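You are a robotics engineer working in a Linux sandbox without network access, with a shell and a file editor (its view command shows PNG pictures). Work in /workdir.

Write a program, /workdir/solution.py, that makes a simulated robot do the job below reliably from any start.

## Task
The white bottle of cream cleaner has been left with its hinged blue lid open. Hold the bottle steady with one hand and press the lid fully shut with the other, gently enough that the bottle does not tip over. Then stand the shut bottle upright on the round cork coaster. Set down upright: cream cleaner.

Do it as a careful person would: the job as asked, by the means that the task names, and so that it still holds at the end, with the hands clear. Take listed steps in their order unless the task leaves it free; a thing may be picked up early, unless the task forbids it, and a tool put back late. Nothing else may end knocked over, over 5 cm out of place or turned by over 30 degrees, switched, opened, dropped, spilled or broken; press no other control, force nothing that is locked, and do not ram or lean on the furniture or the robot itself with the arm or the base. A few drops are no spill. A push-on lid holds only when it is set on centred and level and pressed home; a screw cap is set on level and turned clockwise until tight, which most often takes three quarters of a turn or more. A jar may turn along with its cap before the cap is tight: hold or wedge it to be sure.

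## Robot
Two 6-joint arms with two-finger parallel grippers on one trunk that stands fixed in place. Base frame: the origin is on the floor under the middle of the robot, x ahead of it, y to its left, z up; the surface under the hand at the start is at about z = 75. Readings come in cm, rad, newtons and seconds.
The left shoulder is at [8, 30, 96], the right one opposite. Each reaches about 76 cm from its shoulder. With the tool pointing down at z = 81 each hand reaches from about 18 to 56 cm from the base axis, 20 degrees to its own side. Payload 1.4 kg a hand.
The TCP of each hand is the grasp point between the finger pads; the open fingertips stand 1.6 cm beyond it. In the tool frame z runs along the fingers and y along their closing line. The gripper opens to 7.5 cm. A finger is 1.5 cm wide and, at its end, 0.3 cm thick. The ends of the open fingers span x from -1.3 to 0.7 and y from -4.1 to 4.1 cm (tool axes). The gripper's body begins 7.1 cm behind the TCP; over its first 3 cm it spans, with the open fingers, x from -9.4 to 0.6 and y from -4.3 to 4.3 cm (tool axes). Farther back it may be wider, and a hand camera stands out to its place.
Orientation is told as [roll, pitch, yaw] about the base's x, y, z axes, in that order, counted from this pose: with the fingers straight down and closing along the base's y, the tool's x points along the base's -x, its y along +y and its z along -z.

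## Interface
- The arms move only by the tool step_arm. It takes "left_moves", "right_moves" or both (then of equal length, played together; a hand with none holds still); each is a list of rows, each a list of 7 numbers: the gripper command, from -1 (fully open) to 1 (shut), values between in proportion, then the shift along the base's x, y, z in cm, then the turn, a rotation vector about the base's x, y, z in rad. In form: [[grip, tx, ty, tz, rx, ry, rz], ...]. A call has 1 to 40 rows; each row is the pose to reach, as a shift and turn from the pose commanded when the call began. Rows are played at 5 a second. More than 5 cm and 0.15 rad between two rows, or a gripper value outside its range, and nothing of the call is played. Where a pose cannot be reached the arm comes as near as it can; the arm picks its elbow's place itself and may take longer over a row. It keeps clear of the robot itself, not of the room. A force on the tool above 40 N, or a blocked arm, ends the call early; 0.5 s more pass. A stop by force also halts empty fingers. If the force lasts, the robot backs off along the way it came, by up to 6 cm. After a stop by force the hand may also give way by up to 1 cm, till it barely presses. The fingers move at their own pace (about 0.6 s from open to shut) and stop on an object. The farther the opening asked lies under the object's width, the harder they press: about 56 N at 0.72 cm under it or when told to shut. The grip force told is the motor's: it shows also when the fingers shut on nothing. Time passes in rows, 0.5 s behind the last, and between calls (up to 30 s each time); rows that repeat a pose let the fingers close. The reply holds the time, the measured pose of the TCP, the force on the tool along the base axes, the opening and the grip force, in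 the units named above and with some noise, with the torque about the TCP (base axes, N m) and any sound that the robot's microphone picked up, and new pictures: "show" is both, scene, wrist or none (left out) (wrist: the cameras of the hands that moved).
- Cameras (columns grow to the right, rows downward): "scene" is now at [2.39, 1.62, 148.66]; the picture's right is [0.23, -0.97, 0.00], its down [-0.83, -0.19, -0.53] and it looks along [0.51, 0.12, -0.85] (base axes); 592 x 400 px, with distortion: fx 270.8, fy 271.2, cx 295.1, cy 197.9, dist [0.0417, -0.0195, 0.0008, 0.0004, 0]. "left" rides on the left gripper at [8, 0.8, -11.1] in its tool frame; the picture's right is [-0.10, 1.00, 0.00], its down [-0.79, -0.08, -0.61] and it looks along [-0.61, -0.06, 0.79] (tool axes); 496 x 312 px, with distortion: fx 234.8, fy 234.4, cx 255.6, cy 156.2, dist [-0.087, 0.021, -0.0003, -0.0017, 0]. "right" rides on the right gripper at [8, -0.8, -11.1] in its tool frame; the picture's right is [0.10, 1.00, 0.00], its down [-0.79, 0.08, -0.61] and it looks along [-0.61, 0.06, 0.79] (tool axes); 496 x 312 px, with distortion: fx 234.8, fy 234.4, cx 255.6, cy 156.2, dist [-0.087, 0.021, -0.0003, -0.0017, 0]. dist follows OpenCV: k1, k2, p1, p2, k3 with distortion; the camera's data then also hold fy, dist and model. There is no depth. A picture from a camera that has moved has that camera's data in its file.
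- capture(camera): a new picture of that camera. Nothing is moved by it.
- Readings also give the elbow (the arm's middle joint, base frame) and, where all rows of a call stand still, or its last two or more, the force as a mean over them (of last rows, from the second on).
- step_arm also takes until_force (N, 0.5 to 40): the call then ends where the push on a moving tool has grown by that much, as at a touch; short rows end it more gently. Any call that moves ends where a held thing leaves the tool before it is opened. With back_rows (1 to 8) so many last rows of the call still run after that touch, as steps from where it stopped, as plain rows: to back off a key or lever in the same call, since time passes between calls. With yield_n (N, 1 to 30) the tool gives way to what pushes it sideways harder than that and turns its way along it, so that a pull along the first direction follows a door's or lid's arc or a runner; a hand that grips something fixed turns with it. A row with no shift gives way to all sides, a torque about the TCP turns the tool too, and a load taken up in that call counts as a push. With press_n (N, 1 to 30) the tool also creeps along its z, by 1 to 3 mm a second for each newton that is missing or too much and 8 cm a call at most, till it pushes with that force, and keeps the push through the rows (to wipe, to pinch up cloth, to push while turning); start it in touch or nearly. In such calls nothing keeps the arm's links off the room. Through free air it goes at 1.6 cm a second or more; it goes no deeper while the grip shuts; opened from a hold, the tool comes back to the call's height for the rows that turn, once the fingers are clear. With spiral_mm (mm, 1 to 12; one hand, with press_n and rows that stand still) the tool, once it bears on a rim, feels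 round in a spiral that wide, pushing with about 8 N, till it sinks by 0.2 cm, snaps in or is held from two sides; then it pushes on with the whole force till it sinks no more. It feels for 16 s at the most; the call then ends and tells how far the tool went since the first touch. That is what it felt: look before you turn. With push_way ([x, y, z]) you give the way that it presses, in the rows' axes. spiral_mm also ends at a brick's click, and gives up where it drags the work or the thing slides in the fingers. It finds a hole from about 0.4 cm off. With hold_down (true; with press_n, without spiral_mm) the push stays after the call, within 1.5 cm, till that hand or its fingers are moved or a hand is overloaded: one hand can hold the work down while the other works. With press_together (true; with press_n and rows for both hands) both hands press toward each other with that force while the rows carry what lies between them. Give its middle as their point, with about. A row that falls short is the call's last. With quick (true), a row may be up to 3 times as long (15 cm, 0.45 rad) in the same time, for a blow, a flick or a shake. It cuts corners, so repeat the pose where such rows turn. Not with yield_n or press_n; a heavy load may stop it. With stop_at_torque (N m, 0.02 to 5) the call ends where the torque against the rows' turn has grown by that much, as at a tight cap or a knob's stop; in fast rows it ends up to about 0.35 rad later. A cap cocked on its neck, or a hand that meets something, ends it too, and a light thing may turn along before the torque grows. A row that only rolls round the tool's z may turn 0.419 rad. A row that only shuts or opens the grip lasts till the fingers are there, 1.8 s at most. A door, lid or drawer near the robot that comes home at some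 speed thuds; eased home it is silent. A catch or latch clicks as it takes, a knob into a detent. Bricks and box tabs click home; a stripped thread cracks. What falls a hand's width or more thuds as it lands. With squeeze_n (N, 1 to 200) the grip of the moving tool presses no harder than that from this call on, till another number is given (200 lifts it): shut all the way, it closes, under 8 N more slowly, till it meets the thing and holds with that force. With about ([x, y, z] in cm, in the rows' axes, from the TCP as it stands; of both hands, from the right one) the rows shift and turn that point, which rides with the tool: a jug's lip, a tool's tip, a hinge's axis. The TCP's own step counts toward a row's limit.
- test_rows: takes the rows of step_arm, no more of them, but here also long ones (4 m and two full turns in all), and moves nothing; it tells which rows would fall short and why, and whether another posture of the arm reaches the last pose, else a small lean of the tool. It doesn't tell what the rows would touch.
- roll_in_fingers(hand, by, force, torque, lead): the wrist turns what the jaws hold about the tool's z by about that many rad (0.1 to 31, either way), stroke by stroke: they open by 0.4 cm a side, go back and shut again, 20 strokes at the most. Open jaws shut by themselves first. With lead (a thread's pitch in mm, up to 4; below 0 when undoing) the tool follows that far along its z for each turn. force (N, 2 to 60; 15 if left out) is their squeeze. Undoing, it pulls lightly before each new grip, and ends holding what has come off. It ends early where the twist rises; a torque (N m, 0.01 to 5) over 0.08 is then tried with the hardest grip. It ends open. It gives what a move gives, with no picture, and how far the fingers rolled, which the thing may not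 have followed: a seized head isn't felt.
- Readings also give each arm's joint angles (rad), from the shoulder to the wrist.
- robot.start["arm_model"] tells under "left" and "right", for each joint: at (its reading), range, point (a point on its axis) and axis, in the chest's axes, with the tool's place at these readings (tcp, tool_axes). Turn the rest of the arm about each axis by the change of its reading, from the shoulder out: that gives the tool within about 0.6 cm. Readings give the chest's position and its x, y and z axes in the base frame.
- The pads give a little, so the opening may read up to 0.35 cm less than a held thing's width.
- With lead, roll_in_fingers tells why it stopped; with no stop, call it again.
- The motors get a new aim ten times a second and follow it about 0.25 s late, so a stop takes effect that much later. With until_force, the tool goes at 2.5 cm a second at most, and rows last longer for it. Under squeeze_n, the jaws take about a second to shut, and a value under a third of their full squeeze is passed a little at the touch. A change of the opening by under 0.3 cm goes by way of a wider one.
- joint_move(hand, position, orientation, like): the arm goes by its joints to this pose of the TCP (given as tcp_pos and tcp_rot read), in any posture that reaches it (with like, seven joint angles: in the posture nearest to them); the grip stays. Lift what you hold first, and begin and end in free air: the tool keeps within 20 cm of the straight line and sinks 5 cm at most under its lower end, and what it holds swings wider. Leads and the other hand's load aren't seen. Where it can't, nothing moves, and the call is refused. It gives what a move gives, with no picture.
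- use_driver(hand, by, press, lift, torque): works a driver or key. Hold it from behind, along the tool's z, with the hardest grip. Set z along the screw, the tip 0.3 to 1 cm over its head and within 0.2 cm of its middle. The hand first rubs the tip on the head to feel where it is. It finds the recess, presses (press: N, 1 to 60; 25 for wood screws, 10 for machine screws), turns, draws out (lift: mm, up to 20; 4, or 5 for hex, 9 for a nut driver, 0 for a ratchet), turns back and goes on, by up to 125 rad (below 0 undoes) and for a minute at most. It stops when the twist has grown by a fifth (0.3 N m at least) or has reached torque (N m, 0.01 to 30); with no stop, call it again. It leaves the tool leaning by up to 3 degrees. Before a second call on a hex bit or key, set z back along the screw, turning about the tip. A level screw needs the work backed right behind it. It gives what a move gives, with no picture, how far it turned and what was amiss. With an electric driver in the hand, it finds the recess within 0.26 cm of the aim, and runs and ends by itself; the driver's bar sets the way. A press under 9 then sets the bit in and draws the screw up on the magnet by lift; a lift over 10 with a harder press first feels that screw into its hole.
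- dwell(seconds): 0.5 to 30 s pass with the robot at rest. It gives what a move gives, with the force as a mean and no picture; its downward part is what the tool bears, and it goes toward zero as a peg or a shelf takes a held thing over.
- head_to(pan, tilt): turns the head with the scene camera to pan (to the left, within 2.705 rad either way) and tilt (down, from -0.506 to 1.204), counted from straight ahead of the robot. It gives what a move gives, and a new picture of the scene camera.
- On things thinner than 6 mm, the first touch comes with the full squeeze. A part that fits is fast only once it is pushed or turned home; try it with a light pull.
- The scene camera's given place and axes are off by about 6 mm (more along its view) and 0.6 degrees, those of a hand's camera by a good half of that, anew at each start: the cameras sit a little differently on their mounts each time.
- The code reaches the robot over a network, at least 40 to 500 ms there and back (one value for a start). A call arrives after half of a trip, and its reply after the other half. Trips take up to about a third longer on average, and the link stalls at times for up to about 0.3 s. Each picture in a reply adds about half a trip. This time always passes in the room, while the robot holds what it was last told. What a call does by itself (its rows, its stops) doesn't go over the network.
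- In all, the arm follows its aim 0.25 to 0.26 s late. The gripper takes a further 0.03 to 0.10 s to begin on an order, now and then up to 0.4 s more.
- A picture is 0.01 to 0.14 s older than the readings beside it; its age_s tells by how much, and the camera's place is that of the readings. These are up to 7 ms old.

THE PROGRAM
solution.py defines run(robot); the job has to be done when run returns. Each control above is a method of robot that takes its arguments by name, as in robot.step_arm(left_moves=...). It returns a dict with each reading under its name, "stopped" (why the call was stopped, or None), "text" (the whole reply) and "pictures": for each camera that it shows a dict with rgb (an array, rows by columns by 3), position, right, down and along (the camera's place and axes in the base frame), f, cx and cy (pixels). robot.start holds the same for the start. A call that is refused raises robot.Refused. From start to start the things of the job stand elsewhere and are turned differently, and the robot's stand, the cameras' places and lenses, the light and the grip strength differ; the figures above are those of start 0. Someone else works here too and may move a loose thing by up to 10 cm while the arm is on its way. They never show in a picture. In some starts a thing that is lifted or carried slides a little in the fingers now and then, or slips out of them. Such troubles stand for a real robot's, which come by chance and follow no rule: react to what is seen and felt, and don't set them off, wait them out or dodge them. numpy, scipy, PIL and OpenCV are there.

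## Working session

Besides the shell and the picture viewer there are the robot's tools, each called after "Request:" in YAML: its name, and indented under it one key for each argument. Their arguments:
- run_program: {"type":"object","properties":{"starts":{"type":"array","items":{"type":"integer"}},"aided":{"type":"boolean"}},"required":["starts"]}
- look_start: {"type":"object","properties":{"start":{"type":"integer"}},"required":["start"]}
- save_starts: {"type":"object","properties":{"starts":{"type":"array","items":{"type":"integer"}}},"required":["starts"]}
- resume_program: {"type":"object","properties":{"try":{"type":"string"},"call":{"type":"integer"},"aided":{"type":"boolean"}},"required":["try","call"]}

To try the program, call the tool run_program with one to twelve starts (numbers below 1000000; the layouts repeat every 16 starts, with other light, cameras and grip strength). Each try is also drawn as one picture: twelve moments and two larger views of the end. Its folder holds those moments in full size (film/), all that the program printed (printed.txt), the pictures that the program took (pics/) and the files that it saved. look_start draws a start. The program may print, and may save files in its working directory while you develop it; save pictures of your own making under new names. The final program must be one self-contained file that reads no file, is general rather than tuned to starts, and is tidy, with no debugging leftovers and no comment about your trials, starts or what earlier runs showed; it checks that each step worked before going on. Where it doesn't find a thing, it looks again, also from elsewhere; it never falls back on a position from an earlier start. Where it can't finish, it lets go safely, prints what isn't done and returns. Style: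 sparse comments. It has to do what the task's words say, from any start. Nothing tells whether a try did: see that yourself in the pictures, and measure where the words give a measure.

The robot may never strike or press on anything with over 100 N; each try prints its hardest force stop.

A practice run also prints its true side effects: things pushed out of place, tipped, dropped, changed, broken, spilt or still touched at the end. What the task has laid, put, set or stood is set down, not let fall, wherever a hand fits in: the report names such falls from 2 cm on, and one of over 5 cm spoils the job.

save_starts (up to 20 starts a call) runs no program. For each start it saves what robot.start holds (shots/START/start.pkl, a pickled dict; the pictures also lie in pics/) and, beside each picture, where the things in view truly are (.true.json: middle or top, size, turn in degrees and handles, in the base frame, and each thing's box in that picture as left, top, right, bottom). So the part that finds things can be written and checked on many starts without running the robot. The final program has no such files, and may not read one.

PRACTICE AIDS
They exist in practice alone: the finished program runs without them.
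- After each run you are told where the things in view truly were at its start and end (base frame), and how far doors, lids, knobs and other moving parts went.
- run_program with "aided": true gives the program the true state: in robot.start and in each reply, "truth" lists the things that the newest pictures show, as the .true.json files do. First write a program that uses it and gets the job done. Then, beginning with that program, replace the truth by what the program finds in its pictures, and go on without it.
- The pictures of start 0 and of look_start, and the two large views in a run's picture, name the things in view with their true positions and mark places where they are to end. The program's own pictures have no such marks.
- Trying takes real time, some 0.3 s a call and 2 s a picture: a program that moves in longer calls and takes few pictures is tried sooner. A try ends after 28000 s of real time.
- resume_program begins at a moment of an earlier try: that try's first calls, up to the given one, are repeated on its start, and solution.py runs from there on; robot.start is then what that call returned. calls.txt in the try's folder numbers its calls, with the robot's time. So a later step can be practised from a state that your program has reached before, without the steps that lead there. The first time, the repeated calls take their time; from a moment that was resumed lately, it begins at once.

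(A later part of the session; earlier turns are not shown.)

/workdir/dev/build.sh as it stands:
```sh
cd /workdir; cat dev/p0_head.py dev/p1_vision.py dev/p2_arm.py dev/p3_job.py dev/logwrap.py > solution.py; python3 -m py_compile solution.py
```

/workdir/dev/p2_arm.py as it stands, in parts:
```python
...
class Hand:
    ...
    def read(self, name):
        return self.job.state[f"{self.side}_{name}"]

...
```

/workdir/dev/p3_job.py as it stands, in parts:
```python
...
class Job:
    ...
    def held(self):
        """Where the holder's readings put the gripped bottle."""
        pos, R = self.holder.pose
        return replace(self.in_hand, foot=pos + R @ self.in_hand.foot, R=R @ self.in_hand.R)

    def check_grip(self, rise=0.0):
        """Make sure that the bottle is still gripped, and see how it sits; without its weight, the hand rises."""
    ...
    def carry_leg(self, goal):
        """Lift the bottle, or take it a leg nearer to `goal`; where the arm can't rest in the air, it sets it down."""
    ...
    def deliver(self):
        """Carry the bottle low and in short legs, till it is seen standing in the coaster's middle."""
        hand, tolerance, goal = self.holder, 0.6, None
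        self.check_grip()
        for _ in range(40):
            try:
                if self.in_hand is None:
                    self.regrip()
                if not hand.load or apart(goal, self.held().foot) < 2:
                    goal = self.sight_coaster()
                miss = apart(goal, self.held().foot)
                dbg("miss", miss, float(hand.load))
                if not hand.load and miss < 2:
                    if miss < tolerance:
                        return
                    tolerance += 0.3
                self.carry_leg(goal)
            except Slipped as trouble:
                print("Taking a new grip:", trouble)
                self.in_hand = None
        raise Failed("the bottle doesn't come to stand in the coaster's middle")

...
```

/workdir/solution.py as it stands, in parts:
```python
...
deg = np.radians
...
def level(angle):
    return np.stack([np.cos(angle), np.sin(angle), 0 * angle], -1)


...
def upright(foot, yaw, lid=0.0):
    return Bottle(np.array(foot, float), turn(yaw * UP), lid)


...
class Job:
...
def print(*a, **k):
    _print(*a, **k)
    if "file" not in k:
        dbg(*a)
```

```bash
cd /workdir && cat dev/p1_vision.py
```

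```text
# ---------------------------------------------------------------- vision

class View:
    """A picture freed of distortion, with its camera."""

    def __init__(self, pic, on_hand):
        self.on_hand = on_hand
        self.eye = np.array(pic["position"], float)
        self.axes = np.array([pic["right"], pic["down"], pic["along"]], float)
        self.focal = np.array([pic["f"], pic.get("fy", pic["f"])])
        self.centre = np.array([pic["cx"], pic["cy"]])
        self.size = np.array(pic["rgb"].shape[1::-1])
        K = np.array([[self.focal[0], 0, pic["cx"]], [0, self.focal[1], pic["cy"]], [0, 0, 1]])
        dist = np.array(pic.get("dist", np.zeros(5)), float)
        maps = cv2.initUndistortRectifyMap(K, dist, None, K, tuple(self.size), cv2.CV_32FC1)
        rgb = cv2.remap(pic["rgb"].astype(np.float32), *maps, cv2.INTER_CUBIC, borderMode=cv2.BORDER_REPLICATE)
        self.rgb = cv2.GaussianBlur(np.maximum(rgb, 0), (0, 0), 0.6 if on_hand else 0.4)
        r, g, b = np.log(self.rgb + 6).transpose(2, 0, 1)
        violet = np.clip((b - g) - 2.5 * np.abs(g - r) - 0.1, 0, 0.25) * 4
        self.tones = np.dstack([r - g, b - r, g])  # redness, blueness, brightness
        self.blue = np.clip((b - r + 0.35) / 0.8, 0, 1) * (1 - violet)

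    def project(self, points):
        q = (points - self.eye) @ self.axes.T
        return q[..., :2] / np.maximum(q[..., 2:], 1e-3) * self.focal + self.centre

    def ray(self, pixel):
        return np.r_[(pixel - self.centre) / self.focal, 1] @ self.axes

    def at_height(self, pixel, z):
        ray = self.ray(pixel)
        return self.eye + ray * (z - self.eye[2]) / ray[2]

    def shows(self, pixels):
        # The gripper's body fills the last sixth of a hand camera's rows.
        end = self.size * [1, 0.83 if self.on_hand else 1] - 3
        return ((pixels > 2) & (pixels < end)).all(-1)


def sample(image, pixels):
    pixels = pixels.astype(np.float32)
    return cv2.remap(image, pixels[..., 0], pixels[..., 1], cv2.INTER_LINEAR, borderMode=cv2.BORDER_REPLICATE)


@dataclass
class Bottle:
    foot: np.ndarray
    R: np.ndarray
    lid: float
    match: float = 0.0  # share of the blue outline that the picture bears out
    score: float = 0.0

    def point(self, local):
        return self.foot + np.asarray(local, float) @ self.R.T

    @property
    def yaw(self):
        return bearing(self.R[:, 0])


def on_lid(local, lid):
    """Where points of the shut lid lie when it is open by `lid`."""
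    return HINGE + (local - HINGE) @ turn([-lid, 0, 0]).T


def body_mesh():
    z = np.r_[np.arange(0.3, 14, 0.5), np.arange(14.2, 18.4, 0.4)]
    a, b, n = (np.interp(z, BODY[:, 0], BODY[:, k])[:, None] for k in (1, 2, 3))
    t = np.linspace(0, 2 * np.pi, 72, endpoint=False)
    r = (np.abs(np.cos(t)) ** n + np.abs(np.sin(t)) ** n) ** (-1 / n)
    points = np.stack([a * r * np.cos(t), b * r * np.sin(t), z[:, None] + 0 * r], -1)
    around = np.roll(points, -1, 1) - np.roll(points, 1, 1)
    return points, unit(np.cross(around, np.gradient(points, axis=0))), unit(around)


def label_edges():
    """Points on the labels' borders, with tangent, direction out of the blue and surface normal."""
    _, a, b, n = BODY[1]
    edges = []
    for face, w, low, high, blue in LABELS:
        def surface(x, z):
            x, z = np.broadcast_arrays(x, z)
            return np.stack([x, face * b * (1 - np.abs(x / a) ** n) ** (1 / n), z], -1)
        across = np.arange(-w + 0.25, w, 0.5)
        upward = np.arange(low + 0.25, high, 0.5)
        for x, z, dx, dz in ((across, low, 0, -1), (across, high, 0, 1), (w, upward, 1, 0), (-w, upward, -1, 0)):
            p = surface(x, z)
            out = unit(surface(x + dx * 0.01, z + dz * 0.01) - p)
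            along = unit(surface(x + dz * 0.01, z + dx * 0.01) - p)
            normal = unit(np.cross(along, out))
            edges.append(np.stack([p, along, blue * out, normal * np.sign(normal[:, 1:2]) * face]))
    return np.concatenate(edges, 1)


MESH, LABEL_EDGES = body_mesh(), label_edges()
RIM = level(np.linspace(0, 2 * np.pi, 32, endpoint=False))


def disc_outline(eye, low, high, on_neck):
    """Outline of the collar or the shut lid: points, tangents, outward directions."""
    middle = UP * (low + high) / 2
    front = RIM @ eye > CAP_RADIUS
    parts = []
    for z, side in ((low, -1), (high, 1)):
        face_shows = (eye[2] - z) * side > 0 and not (on_neck and side < 0)
        rim = RIM[front != face_shows]
        parts.append((CAP_RADIUS * rim + z * UP, np.cross(UP, rim), rim if face_shows else 0 * rim + side * UP))
    if norm(eye[:2]) > 0.5 * norm(eye - middle):
        for side in (-1, 1):
            out = np.tile(level(bearing(eye) + side * np.arccos(CAP_RADIUS / norm(eye[:2]))), (3, 1))
            parts.append((CAP_RADIUS * out + np.linspace(low, high, 5)[1:-1, None] * UP, 0 * out + UP, out))
    return [np.concatenate(column) for column in zip(*parts)]


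def covered(pixels, outline_pixels):
    hull = cv2.convexHull(outline_pixels.astype(np.float32))[:, 0]
    side = np.roll(hull, -1, 0) - hull
    inward = unit(np.column_stack([-side[:, 1], side[:, 0]]))
    return (((pixels[:, None] - hull) * inward).sum(-1) > -1.0).all(1)


def outline(view, bottle):
    """The bottle's visible edges: points, their pixels, outward normals in the picture, parts."""
    eye = bottle.R.T @ (view.eye - bottle.foot)
    points, normals, around = MESH
    facing = (normals * (eye - points)).sum(-1)
    row, col = np.nonzero(facing * np.roll(facing, -1, 1) < 0)
    nxt = (col + 1) % facing.shape[1]
    share = (facing[row, col] / (facing[row, col] - facing[row, nxt]))[:, None]
    p, n = (m[row, col] * (1 - share) + m[row, nxt] * share for m in (points, normals))
    foot = (facing[0] > 0.2 * norm(eye)).nonzero()[0][::3]
    body = [np.r_[p, points[0, foot] * [1, 1, 0.5]], np.r_[np.cross(n, eye - p), around[0, foot]], np.r_[n, 0 * points[0, foot] - UP]]
    seen = (LABEL_EDGES[3] * unit(eye - LABEL_EDGES[0])).sum(-1) > 0.25
    parts = [body, LABEL_EDGES[:3, seen]]
    if bottle.lid < deg(10) and eye[2] < COLLAR[0]:  # from below, collar and shut lid look like one
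        parts.append(disc_outline(eye, COLLAR[0], LID[1], True))
    else:
        swing = turn([-bottle.lid, 0, 0])
        p, along, out = disc_outline(on_lid(eye, -bottle.lid), *LID, False)
        parts += [disc_outline(eye, *COLLAR, True), [on_lid(p, bottle.lid), along @ swing.T, out @ swing.T]]
    part = np.concatenate([np.full(len(edges[0]), k) for k, edges in enumerate(parts)])
    p, along, out = (np.concatenate(column) for column in zip(*parts))
    plane = np.cross(along, p - eye)
    plane *= np.sign((plane * out).sum(-1, keepdims=True))
    p = bottle.point(p)
    pixels = view.project(p)
    keep = view.shows(pixels)
    for cover in range(ON_COLLAR, len(parts)):
        keep &= (part == cover) | ~covered(pixels, pixels[part == cover])
    normal = unit((plane @ bottle.R.T @ view.axes.T)[:, :2])
    return p[keep], pixels[keep], normal[keep], part[keep]


def blue_step(inside, outside, part):
    """How well a change of colour suits a blue edge; the labels' thin lines show paler."""
    return np.clip((inside - outside - 0.03) * np.where(part == ON_LABEL, 6.0, 2.2), 0, 1)


def find_edges(view, pixels, normal, part, reach):
    """How far along its normal each edge truly lies, and how clearly it shows."""
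    steps = np.arange(-reach - 2, reach + 2.01, 0.5)
    lines = pixels[:, None] + normal[:, None] * steps[:, None]
    colour, blue = sample(view.rgb, lines), sample(view.blue, lines)
    slope = np.linalg.norm(colour[:, 5:-3] - colour[:, 3:-5], axis=2)
    inside, outside = np.maximum(blue[:, 1:-7], blue[:, 3:-5]), blue[:, 7:-1]
    kind = np.where(part[:, None] == ON_BODY, 0.5 * (outside < 0.5), blue_step(inside, outside, part[:, None]))
    strength = np.sqrt(slope) * kind * np.exp(-0.5 * (steps[4:-4] / reach) ** 2)
    rows, last = np.arange(len(part)), slope.shape[1] - 2
    best = np.clip(strength.argmax(1), 1, last)
    for _ in range(2):
        here = slope[rows, best]
        best = np.clip(best + (slope[rows, best + 1] > here) - (slope[rows, best - 1] > here), 1, last)
    a, b, c = (slope[rows, best + k] for k in (-1, 0, 1))
    offset = steps[4:-4][best] + 0.5 * np.clip(0.5 * (a - c) / np.minimum(a - 2 * b + c, -1e-6), -1, 1)
    return offset, np.clip(strength.max(1) / 3, 0, 1)


@dataclass
class Doubt:
    """How far the bottle may differ from what is expected."""
    tilt: float = deg(3.5)
    yaw: float = deg(4)
    height: float = 0.5
    lid: float = deg(30)


def refine(view, bottle, expected, doubt, reaches):
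    """Fit the bottle's pose and lid angle to the picture's edges."""
    spread = np.array([doubt.tilt, doubt.tilt, doubt.yaw, doubt.height, doubt.lid])
    eye_height = (view.eye - expected.foot) @ expected.R[:, 2]
    damping = np.diag(np.array([0.5, 0.5, 0.5, 5, 5, 5, 5]) ** 2)
    for reach in reaches:
        p, pixels, normal, part = outline(view, bottle)
        if (part != ON_BODY).sum() < 12:
            return replace(bottle, match=0.0, score=-np.inf)
        offset, weight = find_edges(view, pixels, normal, part, reach)
        depth = (p - view.eye) @ view.axes[2]
        slant = ((pixels - view.centre) * normal).sum(1, keepdims=True)
        pull = np.c_[normal * view.focal, -slant] @ view.axes / depth[:, None]
        pivot, up = bottle.point(15 * UP), bottle.R[:, 2]
        swing = np.cross(-bottle.R[:, 0], p - bottle.point(HINGE)) * (part == ON_LID)[:, None]
        J = np.c_[pull, np.cross(p - pivot, pull), (swing * pull).sum(1)]
        prior = np.zeros((5, 7))
        prior[:3, 3:6], prior[3, :6], prior[4, 6] = np.eye(3), np.r_[-up, np.cross(up, view.eye - pivot)], 1
        prior /= spread[:, None]
        miss = np.r_[rotvec(expected.R @ bottle.R.T), eye_height - (view.eye - bottle.foot) @ up,
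                     expected.lid - bottle.lid] / spread
        step, scale = np.zeros(7), max(0.6, reach / 4)
        for slack in (2, 1, 1, 1):
            w = 0.6 * weight ** 2 / (1 + ((offset - J @ step) / (scale * slack)) ** 2)
            step = np.linalg.solve((J.T * w) @ J + prior.T @ prior + damping, J.T @ (w * offset) + prior.T @ miss)
        R = turn(step[3:6]) @ bottle.R
        bottle = Bottle(pivot + step[:3] - 15 * R[:, 2], R, float(np.clip(bottle.lid + step[6], -0.1, 2.7)))
    support = weight * np.exp(-0.5 * (offset - J @ step) ** 2)
    return replace(bottle, match=float(support[part != ON_BODY].mean()),
                   score=float((support - 0.3).sum() - 0.25 * miss @ miss))


def slide(view, bottle, reach, stride):
    """Shift the bottle across the view to where its blue edges fit best."""
    _, pixels, normal, part = outline(view, bottle)
    blue = part != ON_BODY
    if blue.sum() < 12:
        return replace(bottle, score=-np.inf)
    grid = np.arange(-reach, reach + 0.01, stride)
    shifts = np.stack(np.meshgrid(grid, grid), -1).reshape(-1, 2)
    at, out = pixels[blue] + shifts[:, None], normal[blue] * stride
    contrast = blue_step(sample(view.blue, at - 0.9 * out), sample(view.blue, at + 1.4 * out), part[blue])
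    scores = (contrast - 0.3) @ np.where(part[blue] == ON_LABEL, 0.6, 1.0)
    depth = (bottle.point(19 * UP) - view.eye) @ view.axes[2]
    shift = shifts[scores.argmax()] / view.focal * depth @ view.axes[:2]
    return replace(bottle, foot=bottle.foot + shift, score=float(scores.max()))


def best_of(bottles, count):
    return sorted(bottles, key=lambda b: -b.score)[:count]


def best_fit(bottles):
    return max(filter(None, bottles), key=lambda b: b.score, default=None)


def find_bottle(view):
    """Search a picture of the scene camera for the bottle standing on the table."""
    mask = ((view.tones[..., 1] > 0.35) & (view.blue > 0.6)).astype(np.uint8)
    _, _, stats, centres = cv2.connectedComponentsWithStats(cv2.dilate(mask, np.ones((3, 3), np.uint8)))
    found = []
    for area, centre in zip(stats[1:, 4], centres[1:]):
        cap = view.at_height(centre, TABLE + LID[1])
        scale = view.focal[0] / norm(cap - view.eye)
        if view.ray(centre)[2] > -0.2 or not (10 < cap[0] and norm(cap[:2]) < 90 and 6 < area / scale ** 2 < 60):
            continue
        foot = np.r_[cap[:2], TABLE]
        guesses = [slide(view, Bottle(foot, turn(yaw * UP), lid), 9, 1.0)
                   for yaw in deg(np.arange(0, 360, 20)) for lid in deg([0, 45, 85, 130])]
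        for guess in best_of(guesses, 8):
            cap = view.at_height(view.project(guess.point(19 * UP)), TABLE + 19)
            guess = replace(guess, foot=cap - 19 * UP)
            found.append(refine(view, guess, guess, Doubt(deg(0.5), deg(30), 0.1), (3, 3, 2, 2, 2, 2)))
    return best_fit(b for b in found if b.score > 33)


def track_bottle(view, expected, reach, doubt, least=0.33):
    """Find the bottle up to `reach` pixels from where it is expected, with a match of `least` or more."""
    pivot = expected.point(19 * UP)
    sight = unit(pivot - view.eye)
    stride, reaches = (2.0, (6, 5, 4, 3, 3, 2, 2)) if view.on_hand else (1.0, (3, 3, 2, 2, 2, 2))
    guesses = []
    for roll, yaw, farther in itertools.product((-1, 0, 1), repeat=3):
        R = turn(roll * doubt.tilt * sight) @ expected.R @ turn(yaw * 1.5 * doubt.yaw * UP)
        foot = pivot + farther * 1.5 * sight - 19 * R[:, 2]
        guesses.append(slide(view, Bottle(foot, R, expected.lid), reach, stride))
    best = best_fit(refine(view, b, expected, doubt, reaches) for b in best_of(guesses, 4) + [expected])
    return best if best.match >= least else None


def cork_rim(inside, outside):
    """Whether the tones on the two sides of an edge are those of cork on the table."""
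    step = inside - outside
    return ((step[..., 0] > 0.12) & (step[..., 0] < 0.4) & (step[..., 1] < -0.2) & (np.abs(step[..., 2]) < 0.4)
            & (outside[..., 0] < 0.2) & (outside[..., 1] < -0.15))


def find_coaster(view, near=None, within=4.0):
    """Top middle of the coaster, anywhere in reach or close to `near`; None if it isn't seen."""
    cell, border = 0.4, COASTER_RADIUS + 1
    low, high = ((10, -65), (92, 65)) if near is None else (near[:2] - within - border, near[:2] + within + border)
    x, y = np.meshgrid(np.arange(low[0], high[0], cell), np.arange(low[1], high[1], cell))
    grid = np.dstack([x, y, 0 * x + TABLE + COASTER_HEIGHT])
    pixels = view.project(grid)
    tones = sample(view.tones, pixels) * view.shows(pixels)[..., None]
    spokes = level(np.linspace(0, 2 * np.pi, 48, endpoint=False))
    votes = np.zeros_like(x)
    # Under the bottle, no more than a narrow ring of cork shows.
    radii = COASTER_RADIUS + np.array([0.7, -0.7, -1.8] if near is None else [0.7, -0.55])
    for spoke in spokes:
        outside, *insides = (np.roll(tones, -np.round(spoke[1::-1] * r / cell).astype(int), (0, 1)) for r in radii)
        votes += np.all([cork_rim(inside, outside) for inside in insides], 0) / len(spokes)
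    edge = int(border / cell)
    votes = cv2.GaussianBlur(votes, (0, 0), 0.7)[edge:-edge, edge:-edge]
    if votes.max() < 0.2:
        return None
    centre = grid[edge:-edge, edge:-edge].reshape(-1, 3)[votes.argmax()]
    radii = COASTER_RADIUS + np.linspace(-0.8, 0.8, 17)
    # On the near side, the outline is the coaster's lower edge.
    ring = spokes[:, None] * radii[:, None] - COASTER_HEIGHT * (spokes @ (view.eye - centre) > 0)[:, None, None] * UP
    for _ in range(6):
        profile = sample(view.tones, view.project(centre + ring))
        inside, outside = profile[:, :4].mean(1), profile[:, -4:].mean(1)
        good = cork_rim(inside, outside)
        cork = np.clip((profile[good, :, 0] - outside[good, :1]) / (inside - outside)[good, :1], 0, 1)
        offset, A = (cork.mean(1) - 0.5) * 1.7, spokes[good, :2]
        w = 1 / (1 + (offset / 0.3) ** 2)
        centre = centre + np.r_[np.linalg.solve((A.T * w) @ A + 0.1 * np.eye(2), A.T @ (w * offset)), 0]
    return centre if (np.abs(offset) < 0.3).sum() > (0.42 if near is None else 0.32) * len(spokes) else None
```

```bash
cd /workdir && cat dev/logwrap.py dev/sumup.py && grep -nE "miss|sight|carry plan|off|clearance|move err" runs/024_start99/dbg.txt | tail -60 | cut -c1-220
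```

```text
# ---- development only
import pickle as _pickle, time as _time
_LOG = []
class _Spy:
    def __init__(self, robot):
        self._robot, self.start, self.Refused = robot, robot.start, robot.Refused
        _LOG.append(("start", {}, robot.start))
    def __getattr__(self, name):
        f = getattr(self._robot, name)
        def call(**kw):
            r = f(**kw)
            _LOG.append((name, kw, r))
            return r
        return call
def dbg(*a):
    with open("dbg.txt", "a") as f:
        print("#%d" % (len(_LOG) - 1), *[np.round(x, 2) if isinstance(x, (np.ndarray, float)) else x for x in a], file=f)
_run = run
def run(robot):
    try:
        _run(_Spy(robot))
    finally:
        _pickle.dump(_LOG, open("log.pkl", "wb"))
def show(b):
    return None if not b else "foot %s yaw %.1f up %s lid %.1f m %.2f s %.0f" % (b.foot.round(2), np.degrees(b.yaw), np.degrees(b.R[:2, 2]).round(1), np.degrees(b.lid), b.match, b.score)
np.set_printoptions(suppress=True)
_print = print
def print(*a, **k):
    _print(*a, **k)
    if "file" not in k:
        dbg(*a)
import sys,glob,re,pickle,numpy as np
for d in sorted(glob.glob('runs/%s_*'%sys.argv[1]),key=lambda d:int(d.split('start')[1])):
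    t=open(d+'/dbg.txt').read().split('\n');out=[]
    for l in t:
        w=l.split()
        if len(w)<2: continue
        if w[1]=='plan': out.append('| %s%s'%(w[2][0].upper(),w[4]))
        elif w[1]=='after': out.append('lid:'+w[2][0]+(re.search(r'lid (\S+)',l)[1] if 'lid' in l else 'None'))
        elif w[1]=='miss': out.append('m%.1f%s'%(float(w[2]),'^' if float(w[3]) else '_'))
        elif w[1]=='slipped': out.append('lean'+(re.search(r'up (\[.*?\])',l)[1] if 'up' in l else 'None'))
        elif w[1]=='grip': out.append('h%.1f'%float(l.replace(']','').split()[-1]) if 'foot' in l else 'hNone')
        elif w[1]=='sight': out.append('s'+(re.search(r' s (\S+)',l)[1] if ' s ' in l else 'None')+('' if 'None expected' not in l else '/noC'))
        elif w[1]=='off': out.append('off%.1f'%float(w[2]))
        elif w[1] in('Trouble:','Taking'): out.append('<<'+l[:100]+'>>')
        elif w[1] in('Done:','Not'): out.append(w[1])
    print(d[5:],*out)
85:#50 clearance -0.05
86:#51 sight foot [45.72  5.08 75.04] yaw -74.7 up [ 0.8 -0.7] lid -0.1 m 0.63 s 62 [46.93  4.54 75.6 ] expected [46.48  4.98 75.6 ]
87:#51 miss 1.31 0.0
88:#51 carry plan 1 0.0 1.31
89:#52 left move err [ 0.07  0.1  -0.48] [0.34 0.69 0.45] load 6.6 7.08 lead 4.7 None
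92:#53 clearance 1.99
93:#54 sight foot [46.17  5.16 75.47] yaw -75.1 up [ 1.5 -0.5] lid 0.0 m 0.63 s 60 [46.87  4.55 75.6 ] expected [45.65  5.24 76.49]
94:#54 miss 0.95 7.08
95:#54 carry plan 1 0.0 0.95
96:#55 left move err [-0.35  0.06 -0.51] [0.69 1.32 0.55] load 0.0 1.12 lead 0.17 None
97:#56 left move err [-0.06 -0.02 -0.03] [ 0.   -0.3   0.13] load 0.0 -0.42 lead 0.67 None
100:#57 clearance -0.01
101:#58 sight foot [45.6   4.82 75.2 ] yaw -72.9 up [ 0.6 -0.6] lid -0.0 m 0.60 s 65 [46.87  4.55 75.6 ] expected [46.21  4.7  75.6 ]
102:#58 miss 1.31 0.0
103:#58 carry plan 1 0.0 1.31
104:#59 left move err [-0.03  0.09 -0.19] [ 0.47  0.79 -0.01] load 6.6 7.98 lead 4.55 None
107:#60 clearance 2.26
108:#61 sight foot [46.02  4.93 75.96] yaw -74.4 up [ 1.2 -0.4] lid 0.0 m 0.63 s 64 [46.95  4.51 75.6 ] expected [45.45  5.01 76.76]
109:#61 miss 1.02 7.98
110:#61 carry plan 1 0.0 1.02
111:#62 left move err [-0.39  0.2  -0.54] [0.54 1.5  0.47] load 0.0 0.97 lead 0.18 None
112:#63 left move err [-0.04 -0.03 -0.02] [-0.15 -0.22 -0.02] load 0.0 -0.53 lead 0.65 None
115:#64 clearance -0.06
116:#65 sight foot [45.77  4.8  74.89] yaw -72.7 up [ 1.  -0.3] lid -0.0 m 0.63 s 65 [46.9   4.45 75.6 ] expected [46.16  4.76 75.6 ]
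117:#65 miss 1.19 0.0
119:#68 left move err [-0.16  0.07 -0.44] [0.63 1.24 0.86] load 0.0 0.97 lead 1.03 None
120:#69 left move err [-0.01  0.12  0.01] [0.28 0.02 0.11] load 0.0 0.03 lead 0.37 None
122:#70 off 1.55 [-1.53  0.24 -0.23]
124:#71 left move err [ 0.09 -0.03 -0.04] [-0.08  0.14  0.33] load 0.0 -0.23 lead 0.18 None
126:#73 left move err [-0.29  0.   -0.14] [ 0.18  0.66 -0.41] load 0.0 0.88 lead 0.45 None
127:#74 at 8 foot [45.86  3.77 75.47] yaw -73.9 up [ 2.4 -0.4] lid 0.0 m 0.78 s 59 miss [ 0.12 -0.22 -0.3 ] 0.85
128:#75 left move err [0.25 0.04 0.27] [ 0.06 -0.74  0.15] load 0.0 0.02 lead 0.43 None
129:#76 at 0.0 foot [45.99  3.76 75.59] yaw -73.7 up [2.2 0. ] lid 0.0 m 0.74 s 48 miss [0.07 0.15 0.16] 0.7
134:#80 sight foot [45.96  4.82 74.57] yaw -73.0 up [ 1.4 -0.3] lid -0.1 m 0.62 s 69 [46.91  4.48 75.6 ] expected [45.1   4.59 75.6 ]
135:#80 miss 0.99 0.0
136:#80 carry plan 1 0.0 0.99
137:#81 left move err [ 0.07 -0.09 -0.31] [-0.24  0.58 -0.23] load 6.6 6.45 lead 5.55 None
140:#82 clearance 2.13
141:#83 sight foot [46.13  4.81 75.64] yaw -72.9 up [ 1.5 -1.5] lid 0.0 m 0.62 s 65 [46.98  4.46 75.6 ] expected [45.92  4.68 76.63]
142:#83 miss 0.92 6.45
143:#83 carry plan 1 0.0 0.92
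144:#84 left move err [-0.3   0.11 -0.16] [0.6  0.07 0.3 ] load 0.0 0.53 lead 0.51 None
145:#85 left move err [-0.05 -0.05  0.  ] [ 0.01 -0.21 -0.09] load 0.0 -0.16 lead 0.7 None
148:#86 clearance 0.41
149:#87 sight foot [45.96  4.48 75.33] yaw -72.7 up [ 0.4 -1.5] lid -0.1 m 0.60 s 62 [46.95  4.51 75.6 ] expected [46.67  4.64 75.6 ]
150:#87 miss 1.0 0.0
151:#87 carry plan 1 0.0 1.0
152:#88 left move err [0.1  0.17 0.03] [ 0.07 -0.21  0.12] load 6.6 6.66 lead 5.34 None
155:#89 clearance 1.84
156:#90 sight foot [46.38  3.65 76.43] yaw -73.3 up [-0.6  3.3] lid -0.1 m 0.55 s 55 [47.05  4.41 75.6 ] expected [46.38  4.1  76.34]
157:#90 miss 1.02 6.66
158:#90 carry plan 1 0.0 1.02
159:#91 left move err [-0.42  0.07 -0.34] [0.59 1.04 0.26] load 0.0 0.94 lead 0.55 None
160:#92 left move err [-0.15 -0.09 -0.03] [-0.27 -0.26 -0.14] load 0.0 -0.79 lead 0.76 None
163:#93 clearance 0.28
164:#94 sight foot [46.45  4.53 75.2 ] yaw -73.1 up [0.5 0.2] lid -0.1 m 0.58 s 64 [47.01  4.5  75.6 ] expected [46.36  4.3  75.6 ]
165:#94 miss 0.56 0.0
167:#97 left move err [ 0.17 -0.1   0.41] [ 0.13 -0.06  0.13] load 0.0 0.19 lead 0.35 None
168:#98 left move err [ 0.    0.15 -0.07] [ 0.08 -0.09  0.08] load 0.0 -0.22 lead 0.35 None
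170:#99 off 0.72 [-0.72 -0.   -0.15]
```

```bash
cd /workdir && cp dev/p3_job.py dev/p3_job_024.py && python3 - <<'E'
p='dev/p3_job.py';s=open(p).read()
s=s.replace("""        hand, tolerance, goal = self.holder, 0.6, None
        self.check_grip()
""","""        hand, tolerance, goal = self.holder, 0.6, None
        allowance = np.zeros(3)  # for how far the soft arm sets the bottle beside its aim
        self.check_grip()
""")
s=s.replace("""                    tolerance += 0.3
                self.carry_leg(goal)
""","""                    tolerance += 0.3
                    allowance += 0.6 * (goal - self.held().foot) * [1, 1, 0]
                self.carry_leg(goal + allowance)
""")
open(p,'w').write(s)
E
sh dev/build.sh; cat dev/t_moved.py | head -40; cat dev/mkx.py | head -30
```

```text
import sys,re; sys.path.insert(0,'dev')
from t_plan import *
import glob
rng=np.random.default_rng(1);out=[]
for d in sorted(glob.glob('runs/021_*')+glob.glob('runs/020_*')):
    L=pickle.load(open(d+'/log.pkl','rb'));t=open(d+'/dbg.txt').read().split('\n')
    l=next(l for l in t if ' first foot' in l);k=int(l.split()[0][1:])
    s=next(l for l in t if ' survey foot' in l)
    foot=np.array(re.search(r'foot \[(.*?)\]',s)[1].split(),float);yaw=deg(float(re.search(r'yaw (\S+)',s)[1]))
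    v=View(list(L[k][2]['pictures'].values())[0],True);job=fresh()
    ref=job.first_sight(v,upright(foot,yaw))
    for n in range(10):
        dist=rng.uniform(2,10);a=rng.uniform(0,7);dy=rng.choice([0,1])*rng.uniform(-40,40)
        b=job.first_sight(v,upright(foot+dist*level(a),yaw+deg(dy)))
        if b is None: out.append((dist,dy,np.nan,np.nan,np.nan,0,0));continue
        out.append((dist,dy,norm(b.point(15*UP)-ref.point(15*UP)),np.degrees(wrap(b.yaw-ref.yaw)),np.degrees(b.lid),b.match,b.score))
out=np.array(out);np.set_printoptions(precision=2,suppress=True,linewidth=150,threshold=9999)
print(np.isnan(out[:,2]).sum(),'none');o=out[~np.isnan(out[:,2])];print(o[np.argsort(o[:,5])])
import pickle,sys
L=pickle.load(open(f'/workdir/runs/{sys.argv[1]}/log.pkl','rb'))
s=''.join(open(f'/workdir/dev/{f}.py').read() for f in ('p0_head','p1_vision','p2_arm','x'))+"\nMODEL=%r\nSIDE=%r\n"%(L[0][2]['arm_model'],sys.argv[2])
open('/workdir/solution.py','w').write(s)
```

Request:
run_program:
  starts: [115,114,127,112,116,106,109]

```text
start 115: the program ran to its end; ended at 111 s after 62 calls; force stops 0; side effects: none; picture: runs/025_start115/film.png
truly, at the start (base frame, cm): cream cleaner middle [47.5, -11.1, 85.3], turned -77.0 degrees; cream cleaner flip lid middle [49.5, -10.6, 97.7], turned to 80.0 degrees (shut 0.0, open 150.0); coaster top [47.7, 4.5, 75.6], turned -80.0 degrees; coaster middle [47.7, 4.5, 75.3], turned -80.0 degrees; mug middle [66.5, -40.0, 79.7], turned -125.0 degrees; sundries drawer middle [54.7, -45.2, 63.8], slid to 0.0 (shut 0.0, open 31.0); cutlery drawer middle [54.7, 13.5, 63.8], slid to 0.0 (shut 0.0, open 31.0); tea bag middle [67.5, -56.5, 76.1]; saucer middle [67.5, -56.5, 76.0], turned -90.0 degrees
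truly, at the end (base frame, cm): cream cleaner middle [47.7, 4.4, 85.8], turned -76.0 degrees; cream cleaner flip lid middle [47.7, 4.4, 96.6], turned to -0.0 degrees (shut 0.0, open 150.0); coaster top [47.7, 4.4, 75.6], turned -80.0 degrees; mug middle [66.5, -40.0, 79.7], turned -125.0 degrees; coaster middle [47.7, 4.4, 75.3], turned -80.0 degrees; sundries drawer middle [54.7, -45.2, 63.8], slid to 0.0 (shut 0.0, open 31.0)
truly, parts that move: cream cleaner flip lid turns from 0 (shut) to 150 (open) degrees: 80 at the start, -0 to 80 on the way, -0 at the end; sundries drawer slides from 0 (shut) to 310 (open) mm: 0 at the start, 0 to 0 on the way, 0 at the end; cutlery drawer slides from 0 (shut) to 310 (open) mm: 0 at the start, 0 to 0 on the way, 0 at the end
Done: the lid is shut and the bottle stands on the coaster.

start 114: the program ran to its end; ended at 152 s after 77 calls; force stops 0; side effects: none; picture: runs/025_start114/film.png
truly, at the start (base frame, cm): cream cleaner middle [49.3, -1.3, 85.3], turned -13.0 degrees; cream cleaner flip lid middle [49.8, 0.7, 97.7], turned to 80.0 degrees (shut 0.0, open 150.0); coaster top [44.9, 25.8, 75.6], turned -25.0 degrees; coaster middle [44.9, 25.8, 75.3], turned -25.0 degrees; mug middle [56.5, -30.0, 79.7], turned -125.0 degrees; sundries drawer middle [44.7, -35.2, 63.8], slid to 0.0 (shut 0.0, open 31.0); cutlery drawer middle [44.7, 23.5, 63.8], slid to 0.0 (shut 0.0, open 31.0); tea bag middle [57.5, -46.5, 76.1]; saucer middle [57.5, -46.5, 76.0], turned -90.0 degrees; sugar bowl lid middle [57.0, -63.5, 82.6], turned -90.0 degrees; sugar bowl middle [57.0, -63.5, 78.2], turned -90.0 degrees; white tray middle [72.6, 47.9, 75.8], turned -87.0 degrees; face cloth middle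 [72.4, 49.3, 76.4], its own corners [[58.9, 44.6, 77.3], [59.1, 53.7, 77.3], [85.3, 53.6, 77.0], [85.0, 44.4, 76.7]], 36% lying open; kettle lid middle [79.1, 19.7, 92.5], turned -13.0 degrees; kettle base middle [78.9, 19.8, 76.1], turned -13.0 degrees; steel kettle middle [81.6, 19.2, 85.2], turned -13.0 degrees
truly, at the end (base frame, cm): cream cleaner middle [44.6, 25.3, 85.8], turned -15.0 degrees; cream cleaner flip lid middle [44.5, 25.3, 96.6], turned to -0.0 degrees (shut 0.0, open 150.0); coaster middle [44.9, 25.8, 75.3], turned -25.0 degrees; mug middle [56.5, -30.0, 79.7], turned -125.0 degrees; tea bag middle [57.5, -46.5, 76.1]; saucer middle [57.5, -46.5, 76.0], turned -90.0 degrees; sundries drawer middle [44.7, -35.2, 63.8], slid to 0.0 (shut 0.0, open 31.0); cutlery drawer middle [44.7, 23.5, 63.8], slid to 0.0 (shut 0.0, open 31.0); sugar bowl lid middle [57.0, -63.5, 82.6], turned -90.0 degrees; sugar bowl middle [57.0, -63.5, 78.2], turned -90.0 degrees
truly, parts that move: cream cleaner flip lid turns from 0 (shut) to 150 (open) degrees: 80 at the start, -0 to 80 on the way, -0 at the end; sundries drawer slides from 0 (shut) to 310 (open) mm: 0 at the start, 0 to 0 on the way, 0 at the end; cutlery drawer slides from 0 (shut) to 310 (open) mm: 0 at the start, 0 to 0 on the way, 0 at the end; kettle switch turns from 0 (shut) to 14 (open) degrees: 0 at the start, 0 to 0 on the way, 0 at the end
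Done: the lid is shut and the bottle stands on the coaster.

start 127: the program ran to its end; ended at 139 s after 76 calls; force stops 0; side effects: none; picture: runs/025_start127/film.png
truly, at the start (base frame, cm): cream cleaner middle [41.2, -10.8, 85.3], turned -174.0 degrees; cream cleaner flip lid middle [41.4, -12.8, 97.7], turned to 80.0 degrees (shut 0.0, open 150.0); coaster top [44.2, 19.8, 75.6], turned -152.0 degrees; coaster middle [44.2, 19.8, 75.3], turned -152.0 degrees; mug middle [61.5, -35.0, 79.7], turned -125.0 degrees; sundries drawer middle [49.7, -40.2, 63.8], slid to 0.0 (shut 0.0, open 31.0); cutlery drawer middle [49.7, 18.5, 63.8], slid to 0.0 (shut 0.0, open 31.0); tea bag middle [62.5, -51.5, 76.1]; saucer middle [62.5, -51.5, 76.0], turned -90.0 degrees; white tray middle [77.6, 42.9, 75.8], turned -87.0 degrees; face cloth middle [77.4, 44.3, 76.4], its own corners [[63.9, 39.6, 77.3], [64.1, 48.7, 77.3], [90.3, 48.6, 77.0], [90.0, 39.4, 76.7]], 36% lying open; sugar bowl lid middle [62.0, -68.5, 82.6], turned -90.0 degrees
truly, at the end (base frame, cm): cream cleaner middle [44.8, 20.0, 85.8], turned 156.0 degrees; cream cleaner flip lid middle [44.9, 20.1, 96.6], turned to -0.0 degrees (shut 0.0, open 150.0); coaster top [44.4, 19.8, 75.6], turned -151.0 degrees; coaster middle [44.4, 19.8, 75.3], turned -151.0 degrees; mug middle [61.5, -35.0, 79.7], turned -125.0 degrees; sundries drawer middle [49.7, -40.2, 63.8], slid to 0.0 (shut 0.0, open 31.0); tea bag middle [62.5, -51.5, 76.1]; saucer middle [62.5, -51.5, 76.0], turned -90.0 degrees; cutlery drawer middle [49.7, 18.5, 63.8], slid to 0.0 (shut 0.0, open 31.0)
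truly, parts that move: cream cleaner flip lid turns from 0 (shut) to 150 (open) degrees: 80 at the start, -0 to 80 on the way, -0 at the end; sundries drawer slides from 0 (shut) to 310 (open) mm: 0 at the start, 0 to 0 on the way, 0 at the end; cutlery drawer slides from 0 (shut) to 310 (open) mm: 0 at the start, 0 to 0 on the way, 0 at the end
Done: the lid is shut and the bottle stands on the coaster.

start 112: the program ran to its end; ended at 86 s after 48 calls; force stops 0; side effects: none; picture: runs/025_start112/film.png
truly, at the start (base frame, cm): cream cleaner middle [46.9, 0.9, 85.3], turned 167.0 degrees; cream cleaner flip lid middle [46.4, -1.1, 97.7], turned to 80.0 degrees (shut 0.0, open 150.0); coaster top [42.9, 16.1, 75.6], turned 68.0 degrees; coaster middle [42.9, 16.1, 75.3], turned 68.0 degrees; mug middle [56.5, -30.0, 79.7], turned -125.0 degrees; sundries drawer middle [44.7, -35.2, 63.8], slid to 0.0 (shut 0.0, open 31.0); cutlery drawer middle [44.7, 23.5, 63.8], slid to 0.0 (shut 0.0, open 31.0); tea bag middle [57.5, -46.5, 76.1]; saucer middle [57.5, -46.5, 76.0], turned -90.0 degrees; sugar bowl lid middle [57.0, -63.5, 82.6], turned -90.0 degrees; sugar bowl middle [57.0, -63.5, 78.2], turned -90.0 degrees; white tray middle [72.6, 47.9, 75.8], turned -87.0 degrees; face cloth middle [72.4, 49.3, 76.4], its own corners [[58.9, 44.6, 77.3], [59.1, 53.7, 77.3], [85.3, 53.6, 77.0], [85.0, 44.4, 76.7]], 36% lying open; kettle lid middle [79.1, 19.7, 92.5], turned -13.0 degrees; kettle base middle [78.9, 19.8, 76.1], turned -13.0 degrees; steel kettle middle [81.6, 19.2, 85.2], turned -13.0 degrees
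truly, at the end (base frame, cm): cream cleaner middle [41.9, 16.0, 85.8], turned 140.0 degrees; cream cleaner flip lid middle [41.9, 16.1, 96.6], turned to -0.0 degrees (shut 0.0, open 150.0); mug middle [56.5, -30.0, 79.7], turned -125.0 degrees; coaster middle [42.9, 16.1, 75.3], turned 68.0 degrees; tea bag middle [57.5, -46.5, 76.1]; saucer middle [57.5, -46.5, 76.0], turned -90.0 degrees; sundries drawer middle [44.7, -35.2, 63.8], slid to 0.0 (shut 0.0, open 31.0); cutlery drawer middle [44.7, 23.5, 63.8], slid to 0.0 (shut 0.0, open 31.0); sugar bowl lid middle [57.0, -63.5, 82.6], turned -90.0 degrees; sugar bowl middle [57.0, -63.5, 78.2], turned -90.0 degrees
truly, parts that move: cream cleaner flip lid turns from 0 (shut) to 150 (open) degrees: 80 at the start, -0 to 80 on the way, -0 at the end; sundries drawer slides from 0 (shut) to 310 (open) mm: 0 at the start, 0 to 0 on the way, 0 at the end; cutlery drawer slides from 0 (shut) to 310 (open) mm: 0 at the start, 0 to 0 on the way, 0 at the end; kettle switch turns from 0 (shut) to 14 (open) degrees: 0 at the start, 0 to 0 on the way, 0 at the end
Done: the lid is shut and the bottle stands on the coaster.

start 116: the program ran to its end; ended at 99 s after 57 calls; force stops 0; side effects: none; picture: runs/025_start116/film.png
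truly, at the start (base frame, cm): cream cleaner middle [44.4, -1.0, 85.3], turned 93.0 degrees; cream cleaner flip lid middle [42.4, -1.1, 97.7], turned to 80.0 degrees (shut 0.0, open 150.0); coaster top [48.2, 16.8, 75.6], turned 38.0 degrees; mug middle [56.5, -30.0, 79.7], turned -125.0 degrees; coaster middle [48.2, 16.8, 75.3], turned 38.0 degrees; sundries drawer middle [44.7, -35.2, 63.8], slid to 0.0 (shut 0.0, open 31.0); cutlery drawer middle [44.7, 23.5, 63.8], slid to 0.0 (shut 0.0, open 31.0); tea bag middle [57.5, -46.5, 76.1]; saucer middle [57.5, -46.5, 76.0], turned -90.0 degrees; sugar bowl lid middle [57.0, -63.5, 82.6], turned -90.0 degrees; sugar bowl middle [57.0, -63.5, 78.2], turned -90.0 degrees; white tray middle [72.6, 47.9, 75.8], turned -87.0 degrees; face cloth middle [72.4, 49.3, 76.4], its own corners [[58.9, 44.6, 77.3], [59.1, 53.7, 77.3], [85.3, 53.6, 77.0], [85.0, 44.4, 76.7]], 36% lying open; kettle lid middle [79.1, 19.7, 92.5], turned -13.0 degrees; kettle base middle [78.9, 19.8, 76.1], turned -13.0 degrees; steel kettle middle [81.6, 19.2, 85.2], turned -13.0 degrees
truly, at the end (base frame, cm): cream cleaner middle [48.0, 17.0, 85.8], turned 101.0 degrees; cream cleaner flip lid middle [48.1, 17.0, 96.6], turned to -0.0 degrees (shut 0.0, open 150.0); coaster top [48.3, 16.8, 75.6], turned 38.0 degrees; mug middle [56.5, -30.0, 79.7], turned -125.0 degrees; coaster middle [48.3, 16.8, 75.3], turned 38.0 degrees; tea bag middle [57.5, -46.5, 76.1]; saucer middle [57.5, -46.5, 76.0], turned -90.0 degrees; sundries drawer middle [44.7, -35.2, 63.8], slid to 0.0 (shut 0.0, open 31.0); cutlery drawer middle [44.7, 23.5, 63.8], slid to 0.0 (shut 0.0, open 31.0); sugar bowl lid middle [57.0, -63.5, 82.6], turned -90.0 degrees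; sugar bowl middle [57.0, -63.5, 78.2], turned -90.0 degrees
truly, parts that move: cream cleaner flip lid turns from 0 (shut) to 150 (open) degrees: 80 at the start, -0 to 80 on the way, -0 at the end; sundries drawer slides from 0 (shut) to 310 (open) mm: 0 at the start, 0 to 0 on the way, 0 at the end; cutlery drawer slides from 0 (shut) to 310 (open) mm: 0 at the start, 0 to 0 on the way, 0 at the end; kettle switch turns from 0 (shut) to 14 (open) degrees: 0 at the start, 0 to 0 on the way, 0 at the end
Taking a new grip: the bottle has slipped
Done: the lid is shut and the bottle stands on the coaster.

start 106: the program ran to its end; ended at 90 s after 49 calls; force stops 0; side effects: none; picture: runs/025_start106/film.png
truly, at the start (base frame, cm): cream cleaner middle [47.9, -7.8, 85.3], turned 83.0 degrees; cream cleaner flip lid middle [45.9, -7.5, 97.7], turned to 80.0 degrees (shut 0.0, open 150.0); coaster top [48.6, 13.2, 75.6], turned 41.0 degrees; coaster middle [48.6, 13.2, 75.3], turned 41.0 degrees; mug middle [61.5, -40.0, 79.7], turned -125.0 degrees; sundries drawer middle [49.7, -45.2, 63.8], slid to 0.0 (shut 0.0, open 31.0); cutlery drawer middle [49.7, 13.5, 63.8], slid to 0.0 (shut 0.0, open 31.0); tea bag middle [62.5, -56.5, 76.1]; saucer middle [62.5, -56.5, 76.0], turned -90.0 degrees; face cloth middle [77.4, 39.3, 76.4], its own corners [[63.9, 34.6, 77.3], [64.1, 43.7, 77.3], [90.3, 43.6, 77.0], [90.0, 34.4, 76.7]], 36% lying open; white tray middle [77.6, 37.9, 75.8], turned -87.0 degrees; water bottle middle [82.4, -18.9, 85.4], turned 162.0 degrees; bottle cap middle [82.4, -18.9, 95.5], turned 162.0 degrees
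truly, at the end (base frame, cm): cream cleaner middle [48.1, 13.7, 85.8], turned 82.0 degrees; cream cleaner flip lid middle [48.1, 13.7, 96.6], turned to -0.0 degrees (shut 0.0, open 150.0); mug middle [61.5, -40.0, 79.7], turned -125.0 degrees; coaster middle [48.6, 13.3, 75.3], turned 41.0 degrees; sundries drawer middle [49.7, -45.2, 63.8], slid to 0.0 (shut 0.0, open 31.0); tea bag middle [62.5, -56.5, 76.1]; saucer middle [62.5, -56.5, 76.0], turned -90.0 degrees; cutlery drawer middle [49.7, 13.5, 63.8], slid to 0.0 (shut 0.0, open 31.0)
truly, parts that move: cream cleaner flip lid turns from 0 (shut) to 150 (open) degrees: 80 at the start, -0 to 80 on the way, -0 at the end; sundries drawer slides from 0 (shut) to 310 (open) mm: 0 at the start, 0 to 0 on the way, 0 at the end; cutlery drawer slides from 0 (shut) to 310 (open) mm: 0 at the start, 0 to 0 on the way, 0 at the end; kettle switch turns from 0 (shut) to 14 (open) degrees: 0 at the start, 0 to 0 on the way, 0 at the end
Done: the lid is shut and the bottle stands on the coaster.

start 109: the program ran to its end; ended at 101 s after 52 calls; force stops 0; side effects: none; picture: runs/025_start109/film.png
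truly, at the start (base frame, cm): cream cleaner middle [48.1, -5.8, 85.3], turned 136.0 degrees; cream cleaner flip lid middle [46.7, -7.3, 97.7], turned to 80.0 degrees (shut 0.0, open 150.0); coaster top [47.7, 13.2, 75.6], turned 74.0 degrees; coaster middle [47.7, 13.2, 75.3], turned 74.0 degrees; mug middle [66.5, -30.0, 79.7], turned -125.0 degrees; sundries drawer middle [54.7, -35.2, 63.8], slid to 0.0 (shut 0.0, open 31.0); cutlery drawer middle [54.7, 23.5, 63.8], slid to 0.0 (shut 0.0, open 31.0); saucer middle [67.5, -46.5, 76.0], turned -90.0 degrees; sugar bowl lid middle [67.0, -63.5, 82.6], turned -90.0 degrees; sugar bowl middle [67.0, -63.5, 78.2], turned -90.0 degrees
truly, at the end (base frame, cm): cream cleaner middle [47.3, 13.2, 85.8], turned 136.0 degrees; cream cleaner flip lid middle [47.3, 13.2, 96.6], turned to -0.0 degrees (shut 0.0, open 150.0); coaster middle [47.7, 13.2, 75.3], turned 74.0 degrees; mug middle [66.5, -30.0, 79.7], turned -125.0 degrees; sundries drawer middle [54.7, -35.2, 63.8], slid to 0.0 (shut 0.0, open 31.0); cutlery drawer middle [54.7, 23.5, 63.8], slid to 0.0 (shut 0.0, open 31.0); tea bag middle [67.5, -46.5, 76.1]; saucer middle [67.5, -46.5, 76.0], turned -90.0 degrees
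truly, parts that move: cream cleaner flip lid turns from 0 (shut) to 150 (open) degrees: 80 at the start, -0 to 80 on the way, -0 at the end; sundries drawer slides from 0 (shut) to 310 (open) mm: 0 at the start, 0 to 0 on the way, 0 at the end; cutlery drawer slides from 0 (shut) to 310 (open) mm: 0 at the start, 0 to 0 on the way, 0 at the end
Done: the lid is shut and the bottle stands on the coaster.
```

```bash
cd /workdir && python3 dev/sumup.py 025 | cut -c1-400; cat > dev/fake.py <<'E'

# ---- emulation of a moved thing: the first results are falsified
_survey, _find_coaster = Job.survey, find_coaster
_S = {}
def _fake_survey(self):
    if not _S:
        rng = np.random.default_rng(int(self.robot.start["pictures"]["scene"]["rgb"].sum()))
        _S.update(shift=rng.uniform(4, 10) * level(rng.uniform(0, 7)), yaw=deg(rng.uniform(-25, 25)), n=0, kind=KIND)
        if KIND == "coaster":
            _S["n"] = int(rng.integers(1, 3))
        b = _survey(self)
        print("Fake:", KIND, _S["shift"].round(1), round(float(np.degrees(_S["yaw"]))))
        return upright(b.foot + _S["shift"], b.yaw + _S["yaw"], b.lid) if KIND == "bottle" else b
    return _survey(self)
def find_coaster(view, near=None, within=4.0):
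    if _S.get("n"):
        _S["n"] -= 1
        _S.setdefault("c", _find_coaster(view))
        return _S["c"] + _S["shift"]
    return _find_coaster(view, near, within)
Job.survey = _fake_survey
E
sh dev/build.sh; (echo 'KIND="bottle"'; cat dev/fake.py) >> solution.py; python3 -m py_compile solution.py
```

```text
025_start106 off21.3 | R0 h11.6 h11.6 lid:T0.3 h11.6 s66 m21.2_ h11.6 m21.1^ h11.6 m15.9^ h11.7 m11.1^ h11.6 m6.7^ h11.7 m3.4^ h11.7 s57 m0.6_ h11.7 s53 m0.5_ off0.5 Done:
025_start109 off19.2 | L0 h12.2 h12.2 lid:T0.4 h12.2 s34/noC m19.1_ h12.2 s37/noC m14.5_ h12.2 s43 m9.8_ h12.2 s42 m5.2_ h12.2 s51 m0.0_ off0.3 Done:
025_start112 off15.4 | L0 h12.4 h12.4 lid:T-0.4 h12.7 sNone/noC m15.7_ h12.4 s26/noC m10.3_ h12.5 s41/noC m4.8_ h12.4 s48 m0.3_ off1.0 Done:
025_start114 off27.2 | L0 h12.1 h12.1 lid:F-1.8 h12.1 s6/noC m27.6_ h12.1 m27.4^ h12.2 m21.8^ h12.2 m16.2^ h12.2 m10.9^ h12.1 m5.5^ h12.1 m2.7^ h12.2 s55 m0.9^ h12.2 s56 m0.4_ off1.5 | L2 h12.1 h12.1 s48 m1.5_ h12.1 s58 m0.2^ h12.1 s54 m0.4_ off0.5 Done:
025_start115 off15.4 | L0 h11.9 h11.9 lid:T-0.5 h11.9 s70 m15.6_ h11.9 s70 m10.9_ h12.0 m10.6^ h11.9 m5.3^ h12.0 s73 m0.1^ h12.0 s72 m1.4_ h12.0 s71 m0.8^ h12.0 s68 m0.9_ h12.0 s75 m0.5^ h12.0 s74 m0.2_ off0.1 Done:
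025_start116 off18.1 | R0 h11.9 h11.9 lid:T-2.3 h11.9 s42 m18.3_ <<#27 Taking a new grip: the bottle has slipped>> lean[-0.1  0.9] h12.1 s52 m18.0_ h12.1 m18.1^ h12.1 m13.8^ h12.1 m10.8^ h12.0 m5.2^ h12.0 s50 m0.6^ h12.1 s51 m0.4_ off0.3 Done:
025_start127 off30.6 | L1 h11.9 h11.9 lid:T0.9 h11.9 s19/noC m31.7_ h11.9 m32.0^ h12.1 m26.7^ h11.8 m21.4^ h11.9 m16.1^ h11.8 m10.9^ h11.8 m9.3^ h11.9 s35/noC m3.8_ h11.8 s47/noC m2.5_ h11.8 s47 m0.2_ off2.1 | L2 h11.5 h11.5 s37/noC m1.6_ h11.5 s44 m0.9_ off0.5 Done:
```

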